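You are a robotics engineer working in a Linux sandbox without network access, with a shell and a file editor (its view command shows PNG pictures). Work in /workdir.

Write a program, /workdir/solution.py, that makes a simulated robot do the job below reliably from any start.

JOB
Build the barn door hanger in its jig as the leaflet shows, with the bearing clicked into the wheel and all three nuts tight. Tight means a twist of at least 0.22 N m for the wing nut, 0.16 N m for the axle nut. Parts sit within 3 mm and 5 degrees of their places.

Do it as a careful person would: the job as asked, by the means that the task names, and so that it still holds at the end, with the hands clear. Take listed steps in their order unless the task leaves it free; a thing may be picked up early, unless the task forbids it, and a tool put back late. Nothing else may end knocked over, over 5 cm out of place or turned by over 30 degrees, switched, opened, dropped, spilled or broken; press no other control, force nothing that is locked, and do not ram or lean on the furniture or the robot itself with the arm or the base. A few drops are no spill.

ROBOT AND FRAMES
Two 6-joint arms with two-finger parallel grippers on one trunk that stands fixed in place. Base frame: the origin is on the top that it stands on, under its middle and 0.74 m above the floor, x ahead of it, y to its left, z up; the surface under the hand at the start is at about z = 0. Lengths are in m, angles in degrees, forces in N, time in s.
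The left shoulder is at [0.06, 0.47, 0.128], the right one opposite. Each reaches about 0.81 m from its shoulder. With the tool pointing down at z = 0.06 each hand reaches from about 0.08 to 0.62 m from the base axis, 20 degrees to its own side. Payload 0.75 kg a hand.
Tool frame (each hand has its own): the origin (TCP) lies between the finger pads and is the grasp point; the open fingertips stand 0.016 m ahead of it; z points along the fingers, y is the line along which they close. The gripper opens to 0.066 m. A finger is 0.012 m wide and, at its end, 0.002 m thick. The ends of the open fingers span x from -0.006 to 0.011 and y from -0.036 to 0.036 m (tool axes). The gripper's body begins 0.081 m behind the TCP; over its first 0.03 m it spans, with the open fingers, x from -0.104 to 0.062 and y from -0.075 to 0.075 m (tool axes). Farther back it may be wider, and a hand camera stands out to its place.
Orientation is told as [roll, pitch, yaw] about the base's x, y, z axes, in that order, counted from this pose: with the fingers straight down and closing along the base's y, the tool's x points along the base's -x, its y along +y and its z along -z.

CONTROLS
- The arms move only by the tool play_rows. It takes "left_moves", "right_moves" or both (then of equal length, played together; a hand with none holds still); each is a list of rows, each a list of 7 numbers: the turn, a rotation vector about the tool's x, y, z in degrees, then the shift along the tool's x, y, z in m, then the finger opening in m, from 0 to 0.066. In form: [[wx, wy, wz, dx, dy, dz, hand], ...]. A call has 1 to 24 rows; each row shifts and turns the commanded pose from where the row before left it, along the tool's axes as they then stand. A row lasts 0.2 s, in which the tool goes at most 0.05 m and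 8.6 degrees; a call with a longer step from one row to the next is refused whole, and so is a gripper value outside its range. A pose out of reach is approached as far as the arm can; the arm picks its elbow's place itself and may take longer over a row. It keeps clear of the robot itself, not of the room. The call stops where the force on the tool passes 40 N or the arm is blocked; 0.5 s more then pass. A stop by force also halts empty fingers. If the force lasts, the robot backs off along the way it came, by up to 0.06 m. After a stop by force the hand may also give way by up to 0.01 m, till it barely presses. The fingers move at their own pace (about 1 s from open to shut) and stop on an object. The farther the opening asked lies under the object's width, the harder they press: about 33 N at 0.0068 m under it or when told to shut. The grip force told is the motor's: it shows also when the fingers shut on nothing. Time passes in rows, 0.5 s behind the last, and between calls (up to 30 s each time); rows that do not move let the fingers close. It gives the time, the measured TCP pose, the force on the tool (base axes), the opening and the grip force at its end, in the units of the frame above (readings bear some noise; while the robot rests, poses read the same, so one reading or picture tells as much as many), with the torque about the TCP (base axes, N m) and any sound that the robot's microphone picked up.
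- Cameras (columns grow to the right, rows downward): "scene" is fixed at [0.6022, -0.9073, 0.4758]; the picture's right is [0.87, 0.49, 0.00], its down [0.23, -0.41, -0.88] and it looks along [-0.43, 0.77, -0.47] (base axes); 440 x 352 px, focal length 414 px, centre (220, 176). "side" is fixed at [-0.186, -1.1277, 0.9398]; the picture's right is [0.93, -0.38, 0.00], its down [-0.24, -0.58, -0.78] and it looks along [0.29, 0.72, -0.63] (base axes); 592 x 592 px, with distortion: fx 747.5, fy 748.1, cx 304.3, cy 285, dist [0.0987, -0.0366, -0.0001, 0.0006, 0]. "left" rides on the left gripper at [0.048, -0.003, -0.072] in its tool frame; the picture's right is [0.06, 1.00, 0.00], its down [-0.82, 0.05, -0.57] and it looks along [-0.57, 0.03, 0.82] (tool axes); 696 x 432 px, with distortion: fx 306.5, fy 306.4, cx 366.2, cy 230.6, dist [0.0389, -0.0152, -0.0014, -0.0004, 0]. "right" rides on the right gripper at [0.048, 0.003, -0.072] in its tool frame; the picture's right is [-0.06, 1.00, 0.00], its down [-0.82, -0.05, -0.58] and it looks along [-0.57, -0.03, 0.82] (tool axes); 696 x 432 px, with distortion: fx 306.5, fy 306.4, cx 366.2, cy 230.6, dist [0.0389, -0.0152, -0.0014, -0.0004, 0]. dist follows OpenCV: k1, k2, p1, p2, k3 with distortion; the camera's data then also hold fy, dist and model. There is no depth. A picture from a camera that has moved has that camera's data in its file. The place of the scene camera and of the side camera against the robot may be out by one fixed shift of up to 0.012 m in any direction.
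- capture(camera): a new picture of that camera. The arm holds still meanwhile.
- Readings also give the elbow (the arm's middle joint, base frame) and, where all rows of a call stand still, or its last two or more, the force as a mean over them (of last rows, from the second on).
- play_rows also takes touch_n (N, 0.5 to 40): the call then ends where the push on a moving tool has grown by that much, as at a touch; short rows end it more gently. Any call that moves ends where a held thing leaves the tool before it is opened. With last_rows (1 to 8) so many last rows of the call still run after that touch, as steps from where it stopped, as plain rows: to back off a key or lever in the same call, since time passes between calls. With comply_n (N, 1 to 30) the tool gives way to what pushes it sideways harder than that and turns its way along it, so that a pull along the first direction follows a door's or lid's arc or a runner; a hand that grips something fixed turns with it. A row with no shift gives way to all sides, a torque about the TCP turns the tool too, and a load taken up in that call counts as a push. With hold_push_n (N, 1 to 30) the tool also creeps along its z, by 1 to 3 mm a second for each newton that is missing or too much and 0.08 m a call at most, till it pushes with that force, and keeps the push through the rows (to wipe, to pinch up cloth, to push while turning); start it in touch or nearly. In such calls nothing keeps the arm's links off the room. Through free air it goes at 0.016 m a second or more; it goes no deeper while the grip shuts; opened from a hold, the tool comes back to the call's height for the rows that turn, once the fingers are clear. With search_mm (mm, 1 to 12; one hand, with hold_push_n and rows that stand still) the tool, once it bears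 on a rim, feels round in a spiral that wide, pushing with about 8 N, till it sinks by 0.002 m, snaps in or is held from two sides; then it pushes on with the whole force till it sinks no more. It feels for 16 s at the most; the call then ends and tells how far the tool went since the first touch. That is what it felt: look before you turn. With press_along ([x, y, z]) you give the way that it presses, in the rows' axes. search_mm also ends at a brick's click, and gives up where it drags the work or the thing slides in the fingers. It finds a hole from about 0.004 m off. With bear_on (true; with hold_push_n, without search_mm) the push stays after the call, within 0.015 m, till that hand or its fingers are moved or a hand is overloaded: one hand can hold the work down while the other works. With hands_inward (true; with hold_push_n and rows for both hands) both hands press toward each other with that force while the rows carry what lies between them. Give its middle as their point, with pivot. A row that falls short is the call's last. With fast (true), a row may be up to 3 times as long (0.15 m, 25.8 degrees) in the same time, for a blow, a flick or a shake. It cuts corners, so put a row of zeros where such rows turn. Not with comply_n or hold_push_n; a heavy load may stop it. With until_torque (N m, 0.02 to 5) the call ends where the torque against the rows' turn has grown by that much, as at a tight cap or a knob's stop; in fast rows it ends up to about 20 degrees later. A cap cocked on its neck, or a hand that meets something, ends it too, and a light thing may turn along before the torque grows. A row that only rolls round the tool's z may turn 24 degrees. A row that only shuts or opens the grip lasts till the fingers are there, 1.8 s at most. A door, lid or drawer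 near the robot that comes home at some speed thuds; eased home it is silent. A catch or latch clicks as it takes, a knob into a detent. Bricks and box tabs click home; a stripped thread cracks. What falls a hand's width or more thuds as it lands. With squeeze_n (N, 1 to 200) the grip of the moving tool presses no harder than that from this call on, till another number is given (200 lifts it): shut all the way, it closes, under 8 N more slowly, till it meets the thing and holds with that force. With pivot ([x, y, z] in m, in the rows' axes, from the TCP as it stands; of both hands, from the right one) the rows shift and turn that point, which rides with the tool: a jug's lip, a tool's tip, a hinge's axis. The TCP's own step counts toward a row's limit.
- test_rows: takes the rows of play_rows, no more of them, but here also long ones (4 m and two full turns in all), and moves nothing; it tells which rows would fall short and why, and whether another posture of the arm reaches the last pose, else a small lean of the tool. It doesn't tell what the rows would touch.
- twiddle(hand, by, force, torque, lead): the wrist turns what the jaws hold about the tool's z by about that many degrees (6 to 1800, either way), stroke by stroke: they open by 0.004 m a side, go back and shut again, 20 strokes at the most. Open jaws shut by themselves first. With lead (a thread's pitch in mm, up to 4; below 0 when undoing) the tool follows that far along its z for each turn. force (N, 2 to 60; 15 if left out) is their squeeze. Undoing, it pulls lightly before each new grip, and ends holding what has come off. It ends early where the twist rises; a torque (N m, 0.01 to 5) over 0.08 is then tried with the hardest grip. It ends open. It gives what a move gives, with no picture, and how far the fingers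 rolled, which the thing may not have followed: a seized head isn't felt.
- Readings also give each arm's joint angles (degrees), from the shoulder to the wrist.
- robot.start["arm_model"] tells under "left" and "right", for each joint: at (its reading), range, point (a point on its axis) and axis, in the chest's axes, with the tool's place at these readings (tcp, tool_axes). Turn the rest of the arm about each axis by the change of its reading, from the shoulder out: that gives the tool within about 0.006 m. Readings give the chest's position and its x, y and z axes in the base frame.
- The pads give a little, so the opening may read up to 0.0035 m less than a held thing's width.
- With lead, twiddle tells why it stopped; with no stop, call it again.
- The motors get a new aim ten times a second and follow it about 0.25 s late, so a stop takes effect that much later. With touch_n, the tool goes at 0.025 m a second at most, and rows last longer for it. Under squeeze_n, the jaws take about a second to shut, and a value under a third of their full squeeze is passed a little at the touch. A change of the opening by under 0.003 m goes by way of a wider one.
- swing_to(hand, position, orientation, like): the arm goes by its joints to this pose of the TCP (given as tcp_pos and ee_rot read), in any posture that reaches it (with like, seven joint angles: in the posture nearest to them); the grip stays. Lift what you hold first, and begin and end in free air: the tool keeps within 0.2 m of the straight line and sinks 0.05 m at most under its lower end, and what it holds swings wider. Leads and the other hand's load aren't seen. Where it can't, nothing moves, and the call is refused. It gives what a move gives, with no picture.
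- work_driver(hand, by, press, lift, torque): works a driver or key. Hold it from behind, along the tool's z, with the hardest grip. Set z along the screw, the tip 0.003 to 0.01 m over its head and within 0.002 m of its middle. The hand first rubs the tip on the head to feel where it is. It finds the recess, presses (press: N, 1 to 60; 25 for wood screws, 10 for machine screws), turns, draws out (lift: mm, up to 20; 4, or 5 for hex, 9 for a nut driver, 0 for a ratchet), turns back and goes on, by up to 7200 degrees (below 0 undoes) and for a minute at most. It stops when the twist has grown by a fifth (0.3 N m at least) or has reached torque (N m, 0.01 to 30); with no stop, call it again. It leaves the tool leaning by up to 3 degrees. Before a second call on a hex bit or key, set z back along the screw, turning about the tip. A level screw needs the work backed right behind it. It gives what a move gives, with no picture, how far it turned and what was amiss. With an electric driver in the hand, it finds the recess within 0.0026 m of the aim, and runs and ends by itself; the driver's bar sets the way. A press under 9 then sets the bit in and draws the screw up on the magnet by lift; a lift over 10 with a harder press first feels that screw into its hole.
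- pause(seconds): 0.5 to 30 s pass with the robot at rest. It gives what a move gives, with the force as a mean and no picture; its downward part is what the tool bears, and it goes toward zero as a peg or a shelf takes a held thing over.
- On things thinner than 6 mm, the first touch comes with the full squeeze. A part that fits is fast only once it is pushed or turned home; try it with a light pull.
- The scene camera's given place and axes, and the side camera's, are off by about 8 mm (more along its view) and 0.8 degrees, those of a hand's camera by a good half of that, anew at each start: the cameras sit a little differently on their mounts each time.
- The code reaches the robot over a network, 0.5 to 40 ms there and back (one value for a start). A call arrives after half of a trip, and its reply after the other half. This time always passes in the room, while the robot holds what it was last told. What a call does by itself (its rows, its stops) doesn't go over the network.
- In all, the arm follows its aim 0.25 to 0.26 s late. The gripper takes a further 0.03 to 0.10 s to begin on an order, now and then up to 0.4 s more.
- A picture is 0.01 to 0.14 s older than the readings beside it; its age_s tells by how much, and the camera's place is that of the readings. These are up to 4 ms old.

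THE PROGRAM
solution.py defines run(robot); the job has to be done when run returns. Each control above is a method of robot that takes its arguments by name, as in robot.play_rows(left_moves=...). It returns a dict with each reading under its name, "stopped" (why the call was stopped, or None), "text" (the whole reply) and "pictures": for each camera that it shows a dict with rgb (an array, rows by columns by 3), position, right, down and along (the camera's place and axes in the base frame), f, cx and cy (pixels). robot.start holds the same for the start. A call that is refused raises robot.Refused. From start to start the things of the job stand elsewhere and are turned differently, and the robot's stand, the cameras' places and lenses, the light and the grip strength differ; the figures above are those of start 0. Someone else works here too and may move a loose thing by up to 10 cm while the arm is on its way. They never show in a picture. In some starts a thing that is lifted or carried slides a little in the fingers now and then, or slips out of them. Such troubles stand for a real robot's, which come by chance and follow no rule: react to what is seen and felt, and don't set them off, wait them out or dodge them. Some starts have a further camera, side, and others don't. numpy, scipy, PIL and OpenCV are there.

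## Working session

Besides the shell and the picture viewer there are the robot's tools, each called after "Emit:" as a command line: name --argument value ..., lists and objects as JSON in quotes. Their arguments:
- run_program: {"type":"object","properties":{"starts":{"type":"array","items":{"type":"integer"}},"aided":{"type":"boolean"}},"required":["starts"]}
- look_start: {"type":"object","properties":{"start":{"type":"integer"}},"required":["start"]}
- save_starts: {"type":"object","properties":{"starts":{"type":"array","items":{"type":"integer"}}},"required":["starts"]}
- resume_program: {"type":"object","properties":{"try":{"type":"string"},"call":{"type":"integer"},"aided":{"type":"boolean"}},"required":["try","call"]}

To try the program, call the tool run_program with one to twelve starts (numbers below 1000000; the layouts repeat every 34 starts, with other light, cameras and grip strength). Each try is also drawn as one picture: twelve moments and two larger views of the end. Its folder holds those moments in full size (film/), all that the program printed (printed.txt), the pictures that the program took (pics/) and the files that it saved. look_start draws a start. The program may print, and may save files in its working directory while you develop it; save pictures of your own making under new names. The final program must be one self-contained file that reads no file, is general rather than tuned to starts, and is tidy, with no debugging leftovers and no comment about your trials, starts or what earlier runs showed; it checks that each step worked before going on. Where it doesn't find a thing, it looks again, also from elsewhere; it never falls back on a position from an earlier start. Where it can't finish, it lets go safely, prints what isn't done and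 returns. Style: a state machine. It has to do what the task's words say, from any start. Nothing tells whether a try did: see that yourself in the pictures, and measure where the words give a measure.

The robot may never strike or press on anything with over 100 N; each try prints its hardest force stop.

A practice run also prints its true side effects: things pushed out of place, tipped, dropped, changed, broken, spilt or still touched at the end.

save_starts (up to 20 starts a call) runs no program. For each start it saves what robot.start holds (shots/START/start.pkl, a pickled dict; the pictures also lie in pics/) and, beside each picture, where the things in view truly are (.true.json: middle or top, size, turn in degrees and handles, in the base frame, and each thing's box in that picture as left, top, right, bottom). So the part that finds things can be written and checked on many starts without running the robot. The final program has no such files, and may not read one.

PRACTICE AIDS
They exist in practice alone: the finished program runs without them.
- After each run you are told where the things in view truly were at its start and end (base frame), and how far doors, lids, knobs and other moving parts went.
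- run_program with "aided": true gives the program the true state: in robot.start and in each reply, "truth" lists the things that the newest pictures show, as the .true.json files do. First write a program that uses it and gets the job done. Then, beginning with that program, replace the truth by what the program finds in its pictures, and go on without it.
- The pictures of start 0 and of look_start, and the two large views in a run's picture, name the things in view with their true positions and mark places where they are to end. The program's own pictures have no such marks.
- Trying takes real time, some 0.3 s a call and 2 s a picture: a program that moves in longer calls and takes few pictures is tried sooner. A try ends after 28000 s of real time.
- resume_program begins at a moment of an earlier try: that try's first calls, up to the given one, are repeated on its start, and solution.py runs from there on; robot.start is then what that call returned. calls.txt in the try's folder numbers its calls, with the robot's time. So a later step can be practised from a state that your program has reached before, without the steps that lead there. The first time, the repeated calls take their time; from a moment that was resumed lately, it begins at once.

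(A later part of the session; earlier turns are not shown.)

```bash
cd /workdir && wc -l src/* && cat src/00_head* src/10_geometry* src/20_vision* src/30_things*
```

```text
   18 src/00_head.py
  120 src/10_geometry.py
  177 src/20_vision.py
  276 src/30_things.py
  286 src/40_finding.py
  267 src/50_arm.py
  275 src/60_room.py
  549 src/70_job.py
 1968 total
"""Builds the barn door hanger in its jig with two arms and their hand cameras.

Order of the leaflet: stile, two wing nuts, spacer, wheel, bearing, washer, axle nut.
Poses are 4 x 4 matrices, lengths are in metres and angles in radians.
"""
from collections import Counter
from dataclasses import dataclass
from enum import Enum, auto
from itertools import product

import cv2
import numpy as np
from numpy.linalg import inv, norm
from scipy.spatial.transform import Rotation

MM = 0.001
DEG = np.pi / 180
TURN = 2 * np.pi
# ---------------------------------------------------------------- geometry

def rot_y(angle):
    c, s = np.cos(angle), np.sin(angle)
    return np.array([[c, 0, s], [0, 1, 0], [-s, 0, c]])


def rot_z(angle):
    c, s = np.cos(angle), np.sin(angle)
    return np.array([[c, -s, 0], [s, c, 0], [0, 0, 1]])


def make_pose(position, rotation=None):
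    pose = np.eye(4)
    pose[:3, 3] = position
    if rotation is not None:
        pose[:3, :3] = rotation
    return pose


def shift(x=0.0, y=0.0, z=0.0):
    return make_pose([x, y, z])


def spin(angle):
    return make_pose(0, rot_z(angle))


def pitch(angle):
    return make_pose(0, rot_y(angle))


def from_step(step):
    """Pose for six numbers: a shift and a rotation vector."""
    return make_pose(step[:3], cv2.Rodrigues(np.array(step[3:], float))[0])


def to_step(pose):
    return np.r_[pose[:3, 3], Rotation.from_matrix(pose[:3, :3]).as_rotvec()]


def carry(pose, points):
    return np.asarray(points) @ pose[:3, :3].T + pose[:3, 3]


def yaw_of(pose):
    return np.arctan2(pose[1, 0], pose[0, 0])


def lean_of(pose):
    """Angle between the pose's z axis and the vertical, up or down."""
    return np.arccos(min(1.0, abs(pose[2, 2])))


def levelled(pose, z):
    """The pose stood upright at a given height."""
    return shift(*pose[:2, 3], z) @ spin(yaw_of(pose))


def wrap(angle, period=2 * np.pi):
    return (angle + period / 2) % period - period / 2


def apart(a, b):
    """Level distance between two poses."""
    return norm(a[:2, 3] - b[:2, 3])


def gap_to_box(pose, half, points):
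    """Level distance of points from a rectangle round a pose; negative inside it."""
    beyond = abs(carry(inv(pose), points)[..., :2]) - half
    return norm(np.maximum(beyond, 0), axis=-1) + np.minimum(beyond.max(-1), 0)


def gap_to_rod(start, end, points):
    along = np.subtract(end, start)
    share = np.clip((points - start) @ along / (along @ along), 0, 1)
    return norm(points - start - share[..., None] * along, axis=-1)


def lattice(*axes):
    return np.stack(np.meshgrid(*axes, indexing="ij"), -1).reshape(-1, len(axes))


def span(half, step):
    count = int(round(half / step))
    return np.arange(-count, count + 1) * step


# -------------------------------------------------------------- kinematics

FINGERS_DOWN = make_pose(0, np.diag([-1.0, 1.0, -1.0]))
UPPER_ARM = np.array([0.05955, 0.0, 0.3])
FOREARM = 0.3
HAND = 0.1997
FINGERTIP = 0.016
JOINT_LOW = np.array([-170, -100, 27, -80, 15, -168]) * DEG
JOINT_HIGH = np.array([170, 67, 172, 80, 121, 168]) * DEG


def forward(shoulder, joints):
    turn = rot_z(joints[0]) @ rot_y(joints[1])
    point = shoulder + turn @ UPPER_ARM
    turn = turn @ rot_y(joints[2])
    point = point + turn[:, 2] * FOREARM
    turn = turn @ rot_z(joints[3]) @ rot_y(joints[4]) @ rot_z(joints[5])
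    return make_pose(point + turn[:, 2] * HAND, turn)


def inverse(shoulder, pose):
    """Elbow-up joint angles for a tool pose; beyond its reach the arm comes out straight."""
    wrist = pose[:3, 3] - pose[:3, 2] * HAND - shoulder
    upper, crook = norm(UPPER_ARM), np.arctan2(UPPER_ARM[0], UPPER_ARM[2])
    bend = np.arccos(np.clip((wrist @ wrist - upper**2 - FOREARM**2) / (2 * upper * FOREARM), -1, 1))
    waist = np.arctan2(wrist[1], wrist[0])
    lift = (np.arctan2(norm(wrist[:2]), wrist[2])
            - np.arctan2(FOREARM * np.sin(bend), upper + FOREARM * np.cos(bend)))
    rest = (rot_z(waist) @ rot_y(lift + bend)).T @ pose[:3, :3]
    return np.array([waist, lift - crook, bend + crook, np.arctan2(rest[1, 2], rest[0, 2]),
                     np.arccos(np.clip(rest[2, 2], -1, 1)), np.arctan2(rest[2, 1], -rest[2, 0])])
# ------------------------------------------------------ pictures and edges

def camera_pose(picture):
    along = np.array(picture["along"]) / norm(picture["along"])
    down = np.cross(along, picture["right"])
    down /= norm(down)
    return make_pose(picture["position"], np.c_[np.cross(down, along), down, along])


class View:
    """A picture, the pose of its camera, and a mask of the pixels that nothing hides."""

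    def __init__(self, picture, pose):
        self.rgb = np.asarray(picture["rgb"], np.uint8)
        self.pose = pose
        self.arm = self.joints = self.tints = None
        self.focal = np.array([picture["f"], picture.get("fy", picture["f"])])
        self.centre = np.array([picture["cx"], picture["cy"]]) - 0.5
        self.distortion = np.array(picture.get("dist", np.zeros(5)), float)
        self.free = np.zeros(self.rgb.shape[:2], np.uint8)
        self.free[3:-3, 3:-3] = 1
        self.blurred = (None, None)

    def smooth(self, sigma=0.6):
        if self.blurred[0] != sigma:
            self.blurred = (sigma, cv2.GaussianBlur(self.rgb.astype(np.float32), (0, 0), sigma))
        return self.blurred[1]

    def project(self, points):
        """Pixels of points; those behind the camera land far outside the picture."""
        local = carry(inv(self.pose), points)
        depth = np.maximum(local[..., 2], 1e-4)
        x, y = local[..., 0] / depth, local[..., 1] / depth
        k1, k2, p1, p2 = self.distortion[:4]
        square = np.minimum(x * x + y * y, 2.5)
        gain = 1 + k1 * square + k2 * square**2
        near = square < 2.5
        bent = [x * gain + near * (2 * p1 * x * y + p2 * (square + 2 * x * x)),
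                y * gain + near * (2 * p2 * x * y + p1 * (square + 2 * y * y))]
        return np.clip(np.stack(bent, -1) * self.focal + self.centre, -9000, 9000)

    def shows(self, pixels):
        return lookup(self.free, pixels, cv2.INTER_NEAREST) > 0

    def hide(self, pixels, margin=5):
        """Takes a polygon, and a margin round it, out of the free pixels."""
        polygon = [np.int32(np.round(pixels))]
        cv2.fillPoly(self.free, polygon, 0)
        cv2.polylines(self.free, polygon, True, 0, 2 * margin + 1)

    def hide_solid(self, points):
        ahead = carry(inv(self.pose), points)[:, 2] > 0.01
        if ahead.sum() > 2:
            self.hide(cv2.convexHull(np.float32(self.project(points[ahead])))[:, 0])

    def plan(self, pose, half_x, half_y, step, image):
        """An image of this view laid onto a pose's x-y plane (rows along y), and which cells of it are in view."""
        x, y = np.meshgrid(span(half_x, step), span(half_y, step))
        pixels = self.project(carry(pose, np.stack([x, y, 0 * x], -1)))
        return lookup(image, pixels), self.shows(pixels)

    def behind(self, point, z):
        """Where the line of sight through a point meets a height."""
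        ray = point - self.pose[:3, 3]
        return point + ray * (z - point[2]) / ray[2]

    def pixel_size(self, point):
        return norm(point - self.pose[:3, 3]) / self.focal[0]


def lookup(image, pixels, mode=cv2.INTER_LINEAR):
    shape = pixels.shape[:-1]
    grid = np.float32(pixels).reshape(-1, shape[-1], 2)
    values = cv2.remap(image, grid, None, mode, borderMode=cv2.BORDER_REPLICATE)
    return values.reshape(shape + image.shape[2:])


# An outline is an array with a row for each edge point: its place, the edge's direction (clockwise
# from above), its polarity (1: brighter outside, -1: darker outside, 0: either) and its weight.

def line(start, end, count, polarity=0, weight=1.0):
    start, end = np.array(start, float), np.array(end, float)
    places = start + (np.arange(count)[:, None] + 0.8) / (count + 0.6) * (end - start)
    return np.c_[places, np.tile(np.r_[(end - start) / norm(end - start), polarity, weight], (count, 1))]


def circle(radius, z, x=0.0, count=28, polarity=0, weight=1.0):
    angle = np.arange(count) * 2 * np.pi / count
    c, s, one = np.cos(angle), np.sin(angle), np.ones(count)
    return np.c_[x + radius * c, radius * s, z * one, s, -c, 0 * one, polarity * one, weight * one]


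def rectangle(half_x, half_y, z, polarity=0, weight=1.0):
    corners = [[half_x, half_y, z], [half_x, -half_y, z], [-half_x, -half_y, z], [-half_x, half_y, z]]
    return np.vstack([line(corners[i], corners[(i + 1) % 4], count, polarity, weight)
                      for i, count in enumerate((12, 40, 12, 40))])


def trace(view, outline, pose):
    """Pixels of an outline at a pose, and their outward normals in the picture."""
    pixels = view.project(carry(pose, outline[:, :3]))
    along = view.project(carry(pose, outline[:, :3] + 1e-5 * outline[:, 3:6])) - pixels
    along /= norm(along, axis=1, keepdims=True) + 1e-12
    return pixels, np.c_[along[:, 1], -along[:, 0]]


def contrast(change, polarity):
    """Strength of a change of colour across an edge; nil where it goes the wrong way."""
    return np.where(polarity == 0, np.sqrt((change**2).mean(-1)), np.maximum(change.mean(-1) * polarity, 0))


def nearest_edges(image, pixels, normals, polarity, reach):
    """Offset along each normal, and strength, of the clearest edge within reach."""
    offsets = span(reach + 1, 0.5)
    probes = pixels[:, None] + offsets[:, None] * normals[:, None]
    beside = (normals[:, ::-1] * [1, -1])[:, None]
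    profile = sum(lookup(image, probes + k * beside) for k in (-1, 0, 1)) / 3
    slope = contrast((profile[:, 4:] - profile[:, :-4]) / 2, polarity[:, None])
    offsets = offsets[2:-2]
    peak = np.clip((slope * np.exp(-0.5 * (offsets / reach)**2)).argmax(1), 1, len(offsets) - 2)
    before, top, after = (slope[np.arange(len(peak)), peak + k] for k in (-1, 0, 1))
    fine = np.clip(0.5 * (before - after) / np.minimum(before - 2 * top + after, -1e-6), -1, 1)
    return offsets[peak] + 0.5 * fine, np.where((top >= before) & (top >= after), top, 0)


def match(view, outline, pose, shifts, blur=0.8):
    """How well the outline lies on edges of the picture, for each shift in its own axes."""
    image = view.smooth(blur)
    _, normals = trace(view, outline, pose)
    scores = []
    for some in np.array_split(shifts, 1 + len(shifts) // 2000):
        pixels = view.project(carry(pose, outline[:, :3] + some[:, None]))
        change = lookup(image, pixels + 1.2 * blur * normals) - lookup(image, pixels - 1.2 * blur * normals)
        scores.append((np.sqrt(contrast(change, outline[:, 6])) * view.shows(pixels)) @ outline[:, 7])
    return np.concatenate(scores) / outline[:, 7].sum()


@dataclass
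class Fit:
    outline: np.ndarray
    pose: np.ndarray
    information: np.ndarray     # of a step in the pose's own axes
    shown: np.ndarray           # which points of the outline are in view
    found: np.ndarray           # which of them lie on an edge

    @property
    def support(self):
        return self.found.sum() / max(self.shown.sum(), 12)


def fit(view, outline, pose, doubt, reaches=(5, 3, 2)):
    """Draws an outline onto the picture's edges; doubt is how far off the pose may be, by axis."""
    image = view.smooth()
    places, prior, step = outline[:, :3], 1 / np.square(doubt), np.zeros(6)
    for reach in reaches:
        pixels, normals = trace(view, outline, pose @ from_step(step))
        offsets, strength = nearest_edges(image, pixels, normals, outline[:, 6], reach)
        aims = pixels + offsets[:, None] * normals
        shown = view.shows(pixels)
        trust = outline[:, 7] * shown * (strength > 1.3) * np.minimum(strength / 15, 1)

        def miss(trial):
            return ((view.project(carry(pose @ from_step(trial), places)) - aims) * normals).sum(1)

        for _ in range(4):
            error = miss(step)
            slope = np.array([miss(step + d) - error for d in np.eye(6) * 1e-6]).T / 1e-6
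            weight = trust / (1 + (4 * error / reach)**2) / 0.5**2
            information = slope.T @ (slope * weight[:, None])
            step = step - np.linalg.solve(information + np.diag(prior), slope.T @ (weight * error) + prior * step)
    tolerance = max(0.8, 0.4 * MM / view.pixel_size(carry(pose, places.mean(0))))
    return Fit(outline, pose @ from_step(step), information, shown, (trust > 0) & (abs(miss(step)) < tolerance))


def doubt(level, height, lean, turn):
    """Doubt about a pose, given in millimetres and degrees."""
    return np.array([level * MM, level * MM, height * MM, lean * DEG, lean * DEG, turn * DEG])
# ------------------------------------------------------------------ things

@dataclass(frozen=True)
class Stud:
    x: float
    radius: float
    top: float

    def tubes(self, above=0.0):
        """Its shank and its narrower end, with heights counted from a given one."""
        radius, top = self.radius / MM, (self.top - above) / MM
        return (-1, radius, -99, top - 2.7), (-1, radius - 0.95, top - 2.7, top)


# The jig's frame lies on the bench under the strap's middle, with x toward the axle.
STUDS = (Stud(-104.3 * MM, 4 * MM, 51 * MM), Stud(-24.3 * MM, 4 * MM, 51 * MM), Stud(107.3 * MM, 5 * MM, 65 * MM))
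STRAP_TOP = 17 * MM
POCKET = (129.5 * MM, 20.65 * MM)
FRAME = (150.5 * MM, 39.87 * MM)
BOARD = (160.2 * MM, 49.85 * MM)
JIG_HALF = (185 * MM, 50 * MM)
RIDGE_TOP = 13 * MM
BLOCK_HALF = (20 * MM, 30 * MM)
JIG_EDGES = np.vstack([rectangle(*POCKET, 16.7 * MM, 1),
                       rectangle(*FRAME, 16.7 * MM, -1, 0.3),
                       rectangle(*BOARD, 12 * MM, -1, 0.7)])
STILE_HOLES = (-20 * MM, 60 * MM)
STILE_HALF = (115 * MM, 26.9 * MM)
WING = np.insert([(7.8, 2.2), (13, 3.9), (19.2, 10.5), (19.2, 16.5), (17, 19.7), (11.3, 19.7), (6.7, 10)], 1, 1.5, 1) * MM
WING_TIPS = 13.5 * MM       # their height over the wing nut's underside


def rims(*circles):
    """Outline of circles round the z axis, each given as radius and height in millimetres."""
    return np.vstack([circle(r * MM, z * MM, count=int(24 + 1.5 * r)) for r, z in circles])


def unhidden(outline, eye, tubes):
    """The points of an outline that an eye sees past tubes (inner and outer radius, bottom, top, in millimetres)."""
    places = outline[:, :3]
    rays = (eye - places) / (eye[2] - places[:, 2:])
    probes = places[:, None] / MM + rays[:, None] * np.arange(0.25, 50, 0.5)[:, None]
    radius, z = norm(probes[..., :2], axis=-1), probes[..., 2]
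    hidden = np.zeros(len(outline), bool)
    for inner, outer, bottom, top in tubes:
        hidden |= ((inner < radius) & (radius < outer) & (bottom < z) & (z < top)).any(1)
    return outline[~hidden]


def wing_edges():
    return np.vstack([line([end * 12.5 * MM, side * 1.5 * MM, 19.3 * MM],
                           [end * 18 * MM, side * 1.5 * MM, 19.3 * MM], 6, weight=0.5)
                      for end in (-1, 1) for side in (-1, 1)])


@dataclass(frozen=True, eq=False)
class Kind:
    """A sort of part. Its frame lies in the middle of its underside."""
    name: str
    radius: float
    height: float
    width: float
    tip: float              # height of the fingertips when they hold it
    ahead: float            # where its middle lies along the tool's x when it is held
    edges: np.ndarray
    tubes: tuple = ()

    @property
    def half(self):
        """Half the length and width of what it covers."""
        return STILE_HALF if self is STILE else (self.radius, self.width / 2)

    @property
    def face(self):
        """Height of the face round its hole."""
        return self.edges[0, 2]

    def girth(self, hold):
        """Its width between the fingers when it has this pose in the tool's frame."""
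        return 2 * self.radius if self is WING_NUT and abs(hold[1, 0]) > 0.7 else self.width

    def balls(self, pose):
        """Centres and radii of balls that enclose the part."""
        length, width = self.half
        centres = lattice(span(length - width, width), [0], [self.height / 2])
        return np.c_[carry(pose, centres), np.full(len(centres), 1.3 * width)]

    def outline(self, view, pose, others=()):
        """The edges that a picture shows of the part at a pose, with other tubes on the same axis."""
        return unhidden(self.edges, carry(inv(pose), view.pose[:3, 3]), self.tubes + others)

    def solid(self):
        """Points whose hull encloses the part."""
        if self is STILE:
            return lattice(span(STILE_HALF[0], 11.5 * MM), [-STILE_HALF[1], STILE_HALF[1]], [0, self.height])
        body = rims(*[(outer, z) for _, outer, *ends in self.tubes for z in ends])[:, :3]
        return np.vstack([body, lattice([-self.radius, self.radius], [-2 * MM, 2 * MM], [self.height / 2, self.height])])


STILE = Kind("door stile", 118 * MM, 19 * MM, 54 * MM, 4 * MM, 3 * MM,
             np.vstack([rectangle(*STILE_HALF, 19 * MM, weight=0.5)]
                       + [circle(4.85 * MM, 19 * MM, x, polarity=1) for x in STILE_HOLES]))
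WING_NUT = Kind("wing nut", 19.5 * MM, 20 * MM, 15.5 * MM, 3 * MM, 1 * MM,
                np.vstack([rims((4.25, 10), (7.1, 10), (4.25, 0), (7.9, 0)), wing_edges()]), ((4.25, 7.1, 0, 10),))
SPACER = Kind("spacer", 9 * MM, 10 * MM, 18 * MM, 3 * MM, 3 * MM,
              rims((5.4, 10), (9.3, 10), (5.4, 0), (9.3, 0)), ((5.4, 9.3, 0, 10),))
WHEEL = Kind("roller wheel", 30 * MM, 16 * MM, 60 * MM, 2 * MM, 3 * MM,
             rims((15.6, 16), (29.6, 16), (29.6, 0), (5.7, 9), (5.7, 0)), ((5.7, 29.6, 0, 9), (15.6, 29.6, 9, 16)))
BEARING = Kind("ball bearing", 15 * MM, 9 * MM, 30 * MM, 4 * MM, 3 * MM,
               rims((5.65, 9), (7.25, 9), (13, 9), (15, 9), (5.65, 0), (15, 0)), ((5.65, 15, 0, 9),))
WASHER = Kind("washer", 11 * MM, 3 * MM, 22 * MM, -1.5 * MM, 3 * MM,
              rims((5.7, 3), (11, 3), (5.7, 0), (11, 0)), ((5.7, 11, 0, 3),))
AXLE_NUT = Kind("axle nut", 14.7 * MM, 14 * MM, 29.5 * MM, 3 * MM, 1 * MM,
                rims((5.55, 14), (14.5, 14), (5.55, 0), (14.8, 0)), ((5.55, 14.5, 0, 14),))
KINDS = (STILE, WING_NUT, SPACER, WHEEL, BEARING, WASHER, AXLE_NUT)


@dataclass(eq=False)
class Part:
    """A part that lies loose."""
    kind: Kind
    pose: np.ndarray


@dataclass(frozen=True, eq=False)
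class Step:
    """One part of the leaflet's order, and its place in the jig."""
    name: str
    kind: Kind
    studs: tuple
    x: float
    seat: float             # height of its underside in the end
    let_go: float           # height at which the fingers let go of it
    lead: float = 0.0       # of a nut's thread
    twist: float = 0.0      # N m with which a nut is tightened

    @property
    def top(self):
        return STUDS[self.studs[0]].top


STEPS = (Step("door stile", STILE, (0, 1), STUDS[0].x - STILE_HOLES[0], 17 * MM, 19 * MM),
         Step("outer wing nut", WING_NUT, (0,), STUDS[0].x, 36 * MM, 36 * MM, 1.25 * MM, 0.5),
         Step("inner wing nut", WING_NUT, (1,), STUDS[1].x, 36 * MM, 36 * MM, 1.25 * MM, 0.5),
         Step("spacer", SPACER, (2,), STUDS[2].x, 17 * MM, 20 * MM),
         Step("roller wheel", WHEEL, (2,), STUDS[2].x, 27 * MM, 30 * MM),
         Step("ball bearing", BEARING, (2,), STUDS[2].x, 36 * MM, 41.5 * MM),
         Step("washer", WASHER, (2,), STUDS[2].x, 45 * MM, 49.5 * MM),
         Step("axle nut", AXLE_NUT, (2,), STUDS[2].x, 48.5 * MM, 48.5 * MM, 1.5 * MM, 0.22))
FEWEST_TURNS = 4.5          # a nut that stops sooner cannot be on its seat


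def stud_outline(view, jig, stud, foot=STRAP_TOP):
    """A stud's top, foot and flanks as a picture shows them."""
    eye = carry(inv(jig @ shift(stud.x)), view.pose[:3, 3])
    (_, radius, _, shoulder), (_, end, _, top) = stud.tubes()
    far_rim = rims((radius, shoulder))
    far_rim = far_rim[far_rim[:, :2] @ eye[:2] < 0]
    circles = np.vstack([rims((end, top)), circle(stud.radius, foot, weight=0.3), far_rim])
    parts = [unhidden(circles, eye, stud.tubes())]
    for side in (-1, 1):
        angle = np.arctan2(eye[1], eye[0]) + side * np.arccos(min(stud.radius / norm(eye[:2]), 1))
        flank = stud.radius * np.array([np.cos(angle), np.sin(angle)])
        parts.append(line([*flank, shoulder * MM], [*flank, foot], 6))
    return np.vstack(parts) + stud.x * np.eye(8)[0]


def jig_outline(view, jig):
    return np.vstack([JIG_EDGES] + [stud_outline(view, jig, stud) for stud in STUDS])


def align_jig(view, jig, search=50 * MM, turn=6 * DEG, step=2 * MM):
    """Score and rough pose of the empty jig in a picture: a dark strap in a pale frame."""
    x, y = np.meshgrid(span(BOARD[0], step), span(BOARD[1], step))
    pocket = np.float32((abs(x) < POCKET[0]) & (abs(y) < POCKET[1]))
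    best = (-np.inf, jig)
    for angle in span(turn, step / POCKET[0]):
        turned = jig @ spin(angle)
        tint, shown = view.plan(turned @ shift(z=STRAP_TOP), BOARD[0] + search, BOARD[1] + search, step, tints(view))
        shade = np.clip(tint[..., 0], -0.6, 0.3)
        score = (cv2.matchTemplate(np.float32((-shade - 0.2) * shown), pocket, cv2.TM_CCORR)
                 + cv2.matchTemplate(np.float32((shade - 0.1) * shown), 1 - pocket, cv2.TM_CCORR))
        row, column = np.array(np.unravel_index(score.argmax(), score.shape)) - np.array(score.shape) // 2
        best = max(best, (score.max(), turned @ shift(column * step, row * step)), key=lambda pair: pair[0])
    return best[0] / pocket.size, best[1]


def fit_jig(view, jig):
    """Exact pose of the jig in a picture, from one that is right to a few millimetres."""
    pocket = fit(view, JIG_EDGES[:104], jig, doubt(6, 8, 2.5, 1.5), (14, 11, 8, 6))
    outline = jig_outline(view, pocket.pose)
    sides = fit(view, outline, pocket.pose, doubt(6, 8, 3, 2), (7, 5, 3))
    shifts = lattice(span(15 * MM, 0.5 * MM), [0], [0])
    along = shifts[match(view, outline[abs(outline[:, 3]) < 0.9], sides.pose, shifts, 1.5).argmax()]
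    return fit(view, outline, sides.pose @ make_pose(along), doubt(6, 8, 3, 2), (5, 3, 2, 2))


def finger_corners(opening, side):
    """Corners of a finger's silhouette in the tool's frame: inner edge, tip, outer edge."""
    corners = np.array([[-21.35, 5.5, -39.3], [-1.35, -0.05, 15.7], [8.58, -0.05, 15.7],
                        [8.58, 1.77, 15.7], [14.58, 15.0, -14.3]]) * MM
    return (corners + [0, opening / 2, 0]) * [1, side, 1]


def fit_mount(picture, mount, opening):
    """Where a hand's camera truly sits in the tool's frame, from how it sees the fingers."""
    edges = []
    for side in (1, -1):
        corners = finger_corners(opening, side)
        for a, b, count in ((1, 0, 22), (2, 1, 6), (4, 3, 18)):
            edges.append(line(*corners[[b, a][::side]], count, polarity=1))
    outline, view = np.vstack(edges), View(picture, mount)
    shifts = lattice(span(12 * MM, 1.2 * MM), span(12 * MM, 1.2 * MM), span(20 * MM, 2 * MM)) @ mount[:3, :3].T
    start = make_pose(shifts[match(view, outline, np.eye(4), shifts, blur=3).argmax()])
    found = fit(view, outline, start, doubt(10, 10, 0.4, 0.4), (10, 6, 3, 2))
    return inv(found.pose) @ mount, found.support


def hide_fingers(view, tool, opening):
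    for side in (1, -1):
        pixels = view.project(carry(tool, finger_corners(opening, side)))
        low = pixels[1] + 3 * (pixels[0] - pixels[1])
        view.hide(np.vstack([low, pixels[1:], pixels[4] + [side * 60, 8], pixels[4] + [side * 500, -10],
                             low + [side * 500, 0]]))


def wing_turn(view, pose, within=90 * DEG):
    return max((pose @ spin(angle) for angle in span(within, 2 * DEG)),
               key=lambda turned: match(view, wing_edges(), turned, np.zeros((1, 3)))[0])


def refine(view, kind, pose, search=6 * MM):
    """Exact pose of a part that lies level near the given pose."""
    size = view.pixel_size(pose[:3, 3])
    for reach, step in ((search, max(size, search / 14)), (3 * size, size / 2)):
        shifts = lattice(span(reach, step), span(reach, step), [0])
        turns = [pose @ spin(a) for a in (span(4 * DEG, 0.5 * DEG) if kind is STILE else [0])]
        outline = kind.outline(view, pose)
        scores = np.array([match(view, outline, turned, shifts, max(0.8, 0.7 * step / size)) for turned in turns])
        turn, best = np.unravel_index(scores.argmax(), scores.shape)
        pose = turns[turn] @ make_pose(shifts[best])
        if kind is WING_NUT:
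            pose = wing_turn(view, pose)
    return fit(view, kind.outline(view, pose), pose, doubt(3, 1, 0.1, 3 if kind in (STILE, WING_NUT) else 0.01), (2, 2))


def fit_stile(view, pose, search):
    """Exact pose of the stile in a close picture. Its long sides tell its height and lean; the search runs along them."""
    sides = fit(view, STILE.edges[abs(STILE.edges[:, 1]) == STILE_HALF[1]], pose, doubt(4, 6, 3, 4), (18, 12, 7, 4))
    shifts = lattice(span(search, 0.3 * MM), [0], [0])
    along = shifts[match(view, STILE.edges, sides.pose, shifts, 1.2).argmax()]
    return fit(view, STILE.edges, sides.pose @ make_pose(along), doubt(3, 3, 1.5, 2), (4, 3, 2))


def fit_toppled(view, point):
    """The best fit of a wing nut near a point that lies on both wing tips, or on its hub and one tip."""
    outline = np.vstack([line(a, b, 4) for wing in (WING, WING * [-1, 1, 1]) for a, b in zip(wing, np.roll(wing, 1, 0))])
    shifts, best = lattice(span(7 * MM, 1 * MM), span(7 * MM, 1 * MM), [0]), (-1, None)
    for (tilt, roll, z), yaw in product(((123, 0, 5), (88, 19, 7.7), (88, -19, 7.7)), np.arange(0, TURN, 8 * DEG)):
        pose = shift(*point[:2], z * MM) @ spin(yaw) @ pitch(tilt * DEG) @ spin((90 + roll) * DEG) @ shift(z=-WING_TIPS)
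        scores = match(view, outline, pose, shifts @ pose[:3, :3], max(0.8, 0.7 * MM / view.pixel_size(point)))
        best = max(best, (scores.max(), make_pose(shifts[scores.argmax()]) @ pose), key=lambda pair: pair[0])
    return fit(view, outline, best[1], doubt(1.5, 1.5, 3, 3), (3, 2))


def refine_held(view, kind, tool, hold):
    """Exact pose of a part between the fingers, where it may have slid."""
    pose = tool @ hold
    if kind is STILE:
        return fit_stile(view, pose, 15 * MM)
    slides = lattice(span(5 * MM, 0.25 * MM), span(0.9 * MM, 0.3 * MM), span(6 * MM, 0.5 * MM))
    scores = match(view, kind.outline(view, pose), pose, slides @ hold[:3, :3]) * (1 - (slides[:, 2] / (15 * MM))**2)
    pose = tool @ make_pose(slides[scores.argmax()]) @ hold
    if kind is WING_NUT:
        pose = wing_turn(view, pose, 30 * DEG)
    return fit(view, kind.outline(view, pose), pose, doubt(3, 0.1, 0.01, 5 if kind is WING_NUT else 0.01), (2, 2))
```

```bash
cd /workdir && cat src/40_finding*
```

```text
# ---------------------------------------------------------- finding things

def bench_colour(views):
    """The commonest colour between an arm and the middle of the bench, as it would be without overexposure."""
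    between = shift(0.2, views[0].arm.shoulder[1] / 2)
    plans = [view.plan(between, 0.15, 0.2, 5 * MM, view.smooth(1.5)) for view in views]
    colours = np.vstack([colour[shown] for colour, shown in plans]) + 1
    red, _, blue = np.median(colours, 0)
    dimmer = colours[(0.75 * red < colours[:, 0]) & (colours[:, 0] < min(red, 247))]
    return np.float32(np.median(dimmer / dimmer[:, 2:], 0) * blue)


def unclipped(colour, bench):
    """A picture with the overexposed channels of bench and of white things restored."""
    blue = colour[..., 2:]
    guess = np.where(blue > 249, 1.25 * bench.mean(), (blue < 1.12 * bench[2]) * blue * bench / bench[2])
    return np.where(colour > 249, np.maximum(colour, guess), colour)


def tints(view):
    """Lightness, redness and blueness of each pixel against the bench round it."""
    if view.tints is None:
        ratio = np.log(unclipped(view.smooth(0.5), view.arm.bench) + 4) - np.log(view.arm.bench + 4)
        tint = np.dstack([ratio.mean(-1), ratio[..., 0] - ratio[..., 1], ratio[..., 2] - ratio[..., 1]])
        bare = np.float32((abs(tint) < [0.6, 0.05, 0.08]).all(-1) & (tint[..., 0] < 0.3) & (view.free > 0))
        total, count = (cv2.blur(cv2.blur(layer, (91, 91)), (61, 61)) for layer in (tint * bare[..., None], bare))
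        view.tints = tint - total / (count[..., None] + 0.03)
    return view.tints


def colour_test(*ranges):
    """A test of how well tints keep to ranges of lightness, redness and blueness, from 0 to 1."""
    low, high = np.float32(ranges).T
    softness = np.float32([0.1, 0.025, 0.04])
    return lambda tint: np.exp(-np.square((tint - np.clip(tint, low, high)) / softness).sum(-1))


def either(*tests):
    return lambda tint: np.max([test(tint) for test in tests], 0)


def other_than(*tests):
    return lambda tint: 1 - either(*tests)(tint)


ANY = (-9, 9)
BENCH = colour_test((-0.35, 0.3), (-0.04, 0.04), (-0.06, 0.06))
HOLE = colour_test((-9, -0.6), ANY, ANY)
SHADE = colour_test((-9, -0.12), ANY, ANY)
PALE = colour_test((0.14, 9), (-0.3, 0.02), ANY)
STEEL = colour_test((-0.35, 9), (-0.25, -0.06), (0.14, 0.4))
RIM = colour_test((-0.1, 9), (-0.25, 0.05), (0.05, 0.4))
WHITE = colour_test((0.12, 9), (-0.25, -0.06), (0.12, 0.4))
BLACK = colour_test((-2, -0.2), (-0.22, -0.06), (0.14, 0.4))
ORANGE = colour_test((-0.5, 0.5), (0.1, 0.9), (-0.6, 0.1))
BRASS = colour_test((-0.9, 0.6), (-0.2, 0.11), (-0.5, -0.15))
WALNUT = colour_test((-0.8, 0.05), (0.06, 0.2), (-0.03, 0.09))


@dataclass(frozen=True)
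class Look:
    """How a part looks from above: rings (from and to in millimetres, colour), and the likeness it must reach."""
    kind: Kind
    par: float
    rings: tuple

    def likeness(self, tint, shown, step, turn=0.0):
        """For each cell of a plan, how well the rings fit round it. The stile's are rectangles."""
        length, scores = STILE_HALF[0] - STILE_HALF[1] if self.kind is STILE else 0, 1.0
        for inner, outer, test in self.rings:
            cells = np.stack(np.meshgrid(*[span(length + 1.4 * outer * MM, step)] * 2), -1) @ rot_z(turn)[:2, :2]
            radius = ((abs(cells) - [length, 0]).max(-1) if length else norm(cells, axis=-1)) / MM
            ring = np.float32((inner <= radius) & (radius <= outer))
            hits, seen = (cv2.filter2D(np.float32(layer), -1, ring / ring.sum(), borderType=cv2.BORDER_CONSTANT)
                          for layer in (test(tint) * shown, shown))
            scores = scores * np.maximum(hits, 0) / np.maximum(seen, 0.95 if length else 0.6)
        return scores


STILE_LOOK = Look(STILE, 0.45, ((0, 24, WALNUT), (34, 44, other_than(WALNUT))))
TOPPLED_LOOK = Look(WING_NUT, 0.14, ((5, 17, STEEL), (22, 27, other_than(STEEL, BLACK))))
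LOOKS = (Look(WING_NUT, 0.45, ((0, 3, HOLE), (5, 7, STEEL), (8.5, 10.5, SHADE), (11, 15, other_than(STEEL, BLACK)))),
         Look(SPACER, 0.7, ((0, 3.5, SHADE), (6.3, 8.6, WHITE), (11.5, 17, other_than(STEEL)))),
         Look(WHEEL, 0.72, ((8, 15, BLACK), (17, 28, BLACK), (33, 38, other_than(BLACK)))),
         Look(BEARING, 0.5, ((0, 3.5, SHADE), (8.7, 11.5, ORANGE), (13.2, 14.8, RIM))),
         Look(WASHER, 0.55, ((0, 4, other_than(STEEL, HOLE)), (7, 10, STEEL), (13, 17, other_than(STEEL)))),
         Look(WASHER, 0.55, ((0, 18, other_than(SHADE)), (7, 10, STEEL), (13, 20, PALE), (38, 44, other_than(PALE)))),
         Look(AXLE_NUT, 0.65, ((0, 3.5, HOLE), (7, 13, either(BRASS, PALE)), (17, 22, other_than(BRASS, PALE)))))


def bare_bench(view, half, step):
    """Which cells of a plan round the base show the bench's wood; paper is a little bluer."""
    tint, shown = view.plan(np.eye(4), half, half, step, tints(view))
    return shown & (BENCH(tint) > 0.5) & (tint[..., 2] < 0.045)


def find_jig(views):
    """The picture that shows the jig best, and the jig's rough pose in it, either way round."""
    found = [(*align_jig(view, levelled(view.pose, 0), 0.4, 90 * DEG, 7 * MM), view) for view in views]
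    score, jig, view = max(found, key=lambda entry: entry[0])
    return view, align_jig(view, jig)[1]


def right_way_round(view, jig):
    """The jig's pose or its half turn, whichever has its studs where the picture shows them."""
    def score(pose):
        studs = np.vstack([stud_outline(view, pose, stud) for stud in STUDS])
        return match(view, studs, pose, lattice(span(3 * MM, 0.5 * MM), span(2 * MM, 0.5 * MM), [0])).max()

    return max(jig, jig @ spin(np.pi), key=score)


def block_turn(view, pose):
    """The washer's pose turned so that its x runs along the ridge of the block under it."""
    outline = np.vstack([rectangle(20 * MM, 7 * MM, 0), rectangle(*BLOCK_HALF, -9 * MM)])
    shifts = lattice(span(2 * MM, 1 * MM), span(2 * MM, 1 * MM), [0])
    return max((pose @ spin(angle) for angle in span(90 * DEG, 2 * DEG)),
               key=lambda turned: match(view, outline, turned, shifts, 1.2).max())


def peaks(scores, par, middle, step):
    """Score and place of each local best in a plan's scores that reaches par."""
    cells = np.argwhere((scores >= cv2.dilate(scores, np.ones((15, 15)))) & (scores >= par))
    return [(scores[row, column], carry(middle, np.r_[column - scores.shape[1] // 2, row - scores.shape[0] // 2, 0] * step))
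            for row, column in cells]


def hole_contrast(view, stile):
    """How much darker than the wood round it the paler of a stile's holes is, of those in view."""
    contrasts = []
    for x in STILE_HOLES:
        hole, wood = (view.project(carry(stile, circle(radius * MM, STILE.height, x)[:, :3])) for radius in (2, 8))
        if view.shows(wood).all():
            contrasts.append(lookup(tints(view), wood)[:, 0].mean() - lookup(tints(view), hole)[:, 0].mean())
    return min(contrasts, default=0)


def stile_sightings(views, room):
    """Long patches of its colour, pieced together from all pictures, that have the stile's holes."""
    middle, step = shift(z=STILE.height), 6 * MM
    tint, shown = map(np.array, zip(*[view.plan(middle, MAP_HALF, MAP_HALF, step, tints(view)) for view in views]))
    likeliest = np.argmax((WALNUT(tint) + 1) * shown, 0)
    plan = [layers[(likeliest, *np.indices(likeliest.shape))] for layers in (tint, shown)]
    patches = [(score, shift(*point[:2]) @ spin(turn)) for turn in np.arange(0, np.pi, 5 * DEG)
               for score, point in peaks(STILE_LOOK.likeness(*plan, step, turn), STILE_LOOK.par, middle, step)]
    sightings = []
    for score, rough in sorted(patches, key=lambda patch: -patch[0])[:4]:
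        view = max(views, key=lambda one: one.shows(one.project(carry(rough, STILE.edges[:, :3]))).mean()
                   - 100 * one.pixel_size(rough[:3, 3]))
        rough = room.resting_place(view, (rough @ middle)[:3, 3], STILE) @ spin(yaw_of(rough))
        for turn in (0, np.pi):
            pose = refine(view, STILE, rough @ spin(turn), 14 * MM).pose
            if hole_contrast(view, pose) > 0.25:
                sightings.append((score + hole_contrast(view, pose), view, Part(STILE, levelled(pose, rough[2, 3]))))
    return sightings


def round_sightings(view, room, kinds):
    """Parts other than the stile that a picture seems to show on the jig or amid bare bench."""
    middle, step, sightings = levelled(view.pose, 10 * MM), 1.5 * MM, []
    plan = view.plan(middle, 0.55, 0.4, step, tints(view))
    for look in (look for look in LOOKS if look.kind in kinds):
        for score, point in peaks(look.likeness(*plan, step), look.par, middle, step):
            pose = room.resting_place(view, point, look.kind)
            tint, shown = view.plan(make_pose(point), 0.05, 0.05, 5 * MM, tints(view))
            on_jig = room.surface(pose[:3, 3]) > 0
            mounted = any(apart(make_pose(view.behind(point, done.seat + done.kind.face)), room.jig @ shift(done.x)) < 12 * MM
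                          for done in room.mounted[1:])
            if not mounted and (on_jig or BENCH(tint)[shown].mean() > 0.3):
                sightings.append((score - 100 * view.pixel_size(point) - 0.15 * on_jig, view, Part(look.kind, pose)))
    return sightings


def turned_as_seen(view, part):
    """A part's pose with the turn that a picture shows, where that matters to the grasp."""
    if part.kind is WING_NUT:
        return wing_turn(view, part.pose)
    return block_turn(view, part.pose) if part.pose[2, 3] == RIDGE_TOP else part.pose


def find_parts(views, room, kinds):
    """The likeliest loose parts within reach, as many of each kind as are listed."""
    sightings = stile_sightings(views, room) if STILE in kinds else []
    for view in views:
        sightings += round_sightings(view, room, kinds)
    parts = []
    for _, view, part in sorted(sightings, key=lambda sighting: room.let_downs(sighting[2]) - sighting[0]):
        wanted = sum(other.kind is part.kind for other in parts) < kinds.count(part.kind) and room.let_downs(part) < 2
        if (wanted and all(apart(part.pose, other.pose) > 15 * MM for other in parts)
                and any(0.1 < arm.polar(part.pose @ FINGERS_DOWN)[1] < 0.75 for arm in room.arms)):
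            parts.append(Part(part.kind, turned_as_seen(view, part)))
    return parts


def find_toppled(views, room):
    """A level pose under the wing tips of a wing nut that lies on its side, with x toward its top; or None."""
    sightings = [(0.6, None)]
    for view in views:
        middle, step = levelled(view.pose, 7 * MM), 1.5 * MM
        plan = view.plan(middle, 0.4, 0.4, step, tints(view))
        for _, point in peaks(TOPPLED_LOOK.likeness(*plan, step), TOPPLED_LOOK.par, middle, step):
            if room.gaps(point) > 0 and room.read_map(room.bare, point[None]) > -0.015:
                found = fit_toppled(view, point)
                faces = [(wing + wing.mean(0)) / 2 for wing in (WING, WING * [-1, 1, 1])]
                steel = min(STEEL(lookup(tints(view), view.project(carry(found.pose, face)))).mean() for face in faces)
                tips, top = carry(found.pose, [0, 0, WING_TIPS]), found.pose[:2, 2]
                if steel > 0.4:
                    sightings.append((found.found.mean(), shift(*tips[:2]) @ spin(np.arctan2(top[1], top[0]))))
    return max(sightings, key=lambda sighting: sighting[0])[1]


def find_close(view, part):
    """Exact pose of a part in a close picture; None unless it lies near where it was."""
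    kind, z = part.kind, part.pose[2, 3]
    if kind is STILE:
        found = fit_stile(view, refine(view, kind, part.pose, 30 * MM).pose, 30 * MM)
        sure = found.support > 0.35 and hole_contrast(view, found.pose) > 0.35
        return levelled(found.pose, found.pose[2, 3]) if sure else None
    middle, step = part.pose @ shift(z=kind.face), 0.7 * MM
    plan = view.plan(middle, 70 * MM, 70 * MM, step, tints(view))
    seen = [peak for look in LOOKS if look.kind is kind
            for peak in peaks(look.likeness(*plan, step), 0.85 * look.par, middle, step)
            if norm(peak[1] - middle[:3, 3]) < 25 * MM]
    if not seen:
        return None
    point = max(seen, key=lambda peak: peak[0])[1]
    heights = (RIDGE_TOP, 0) if kind is WASHER and z in (RIDGE_TOP, 0) else (z,)
    fits = {z: refine(view, kind, shift(*view.behind(point, z + kind.face)[:2], z) @ spin(yaw_of(part.pose))) for z in heights}
    z = max(fits, key=lambda height: fits[height].support)
    if fits[z].support < 0.2:
        return None
    pose = levelled(fits[z].pose, z)
    return block_turn(view, pose) if z == RIDGE_TOP else pose


def hide_mounted(view, jig, mounted):
    for done in mounted:
        view.hide_solid(carry(jig @ shift(done.x, 0, done.seat), done.kind.solid()))


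def sight_studs(view, jig, step, mounted):
    """The jig's pose in a close picture, made to fit a step's studs above all; None if they don't show."""
    free = view.free.copy()
    hide_mounted(view, jig, mounted)
    edges = fit(view, JIG_EDGES, jig, doubt(2, 1, 0.3, 0.3), (7, 5, 3, 2))
    view.free = free
    foot = max([STRAP_TOP] + [done.seat + done.kind.face for done in mounted if step.studs[0] in done.studs])
    outline = np.vstack([stud_outline(view, edges.pose, STUDS[i], foot) for i in step.studs])
    shifts = lattice(span(2.4 * MM, 0.2 * MM), span(2.4 * MM, 0.2 * MM), [0])
    scores = match(view, outline, edges.pose, shifts) * (1 - (norm(shifts, axis=1) / (6 * MM))**2)
    studs = fit(view, outline, edges.pose @ make_pose(shifts[scores.argmax()]), doubt(1, 0.05, 0.01, 0.01), (2, 2))
    return studs.pose if studs.support > 0.35 else edges.pose if edges.support > 0.4 else None


def shows_face(view, kind, pose, others):
    """Whether the face round a part's hole has its colour in a picture, where other tubes do not hide it."""
    inner, outer, test = next((look.rings[1] for look in LOOKS if look.kind is kind), STILE_LOOK.rings[0])
    face = rims(*[(radius, kind.face / MM) for radius in np.linspace(max(inner, 5), outer, 3)])
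    pixels = view.project(carry(pose, unhidden(face, carry(inv(pose), view.pose[:3, 3]), others)[:, :3]))
    shown = view.shows(pixels)
    return test(lookup(tints(view), pixels)) @ shown > 0.55 * shown.sum()


def fit_on_stud(view, seat, step):
    """The best fit of a round part or a wing nut, at any height from its seat to the stud's top."""
    kind, play = step.kind, span(0.6 * MM, 0.3 * MM)
    shifts, best = lattice(play, play, span(2 * MM, 0.5 * MM)), (-1, None, None)
    for height in np.arange(0, step.top - step.seat, 4 * MM):
        pose = seat @ shift(z=height)
        stud = STUDS[step.studs[0]].tubes(step.seat + height)
        scores = match(view, kind.outline(view, pose, stud), pose, shifts)
        best = max(best, (scores.max(), stud, pose @ make_pose(shifts[scores.argmax()])), key=lambda entry: entry[0])
    _, stud, pose = best
    if kind is WING_NUT:
        pose = wing_turn(view, pose)
    return fit(view, kind.outline(view, pose, stud), pose, doubt(0.3, 1, 0.01, 3 if kind is WING_NUT else 0.3), (2, 2))


def find_on_stud(view, jig, step):
    """The pose of a step's part on its studs, at whatever height, or None."""
    seat = jig @ shift(step.x, 0, step.seat)
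    found = fit_stile(view, seat, 1.5 * MM) if step.kind is STILE else fit_on_stud(view, seat, step)
    height = (inv(jig) @ found.pose)[2, 3]
    sure = (found.support > (0.4 if step.kind is STILE else 0.2) and height > step.seat - 5 * MM
            and shows_face(view, step.kind, found.pose, STUDS[step.studs[0]].tubes(height)))
    return found.pose if sure else None
```

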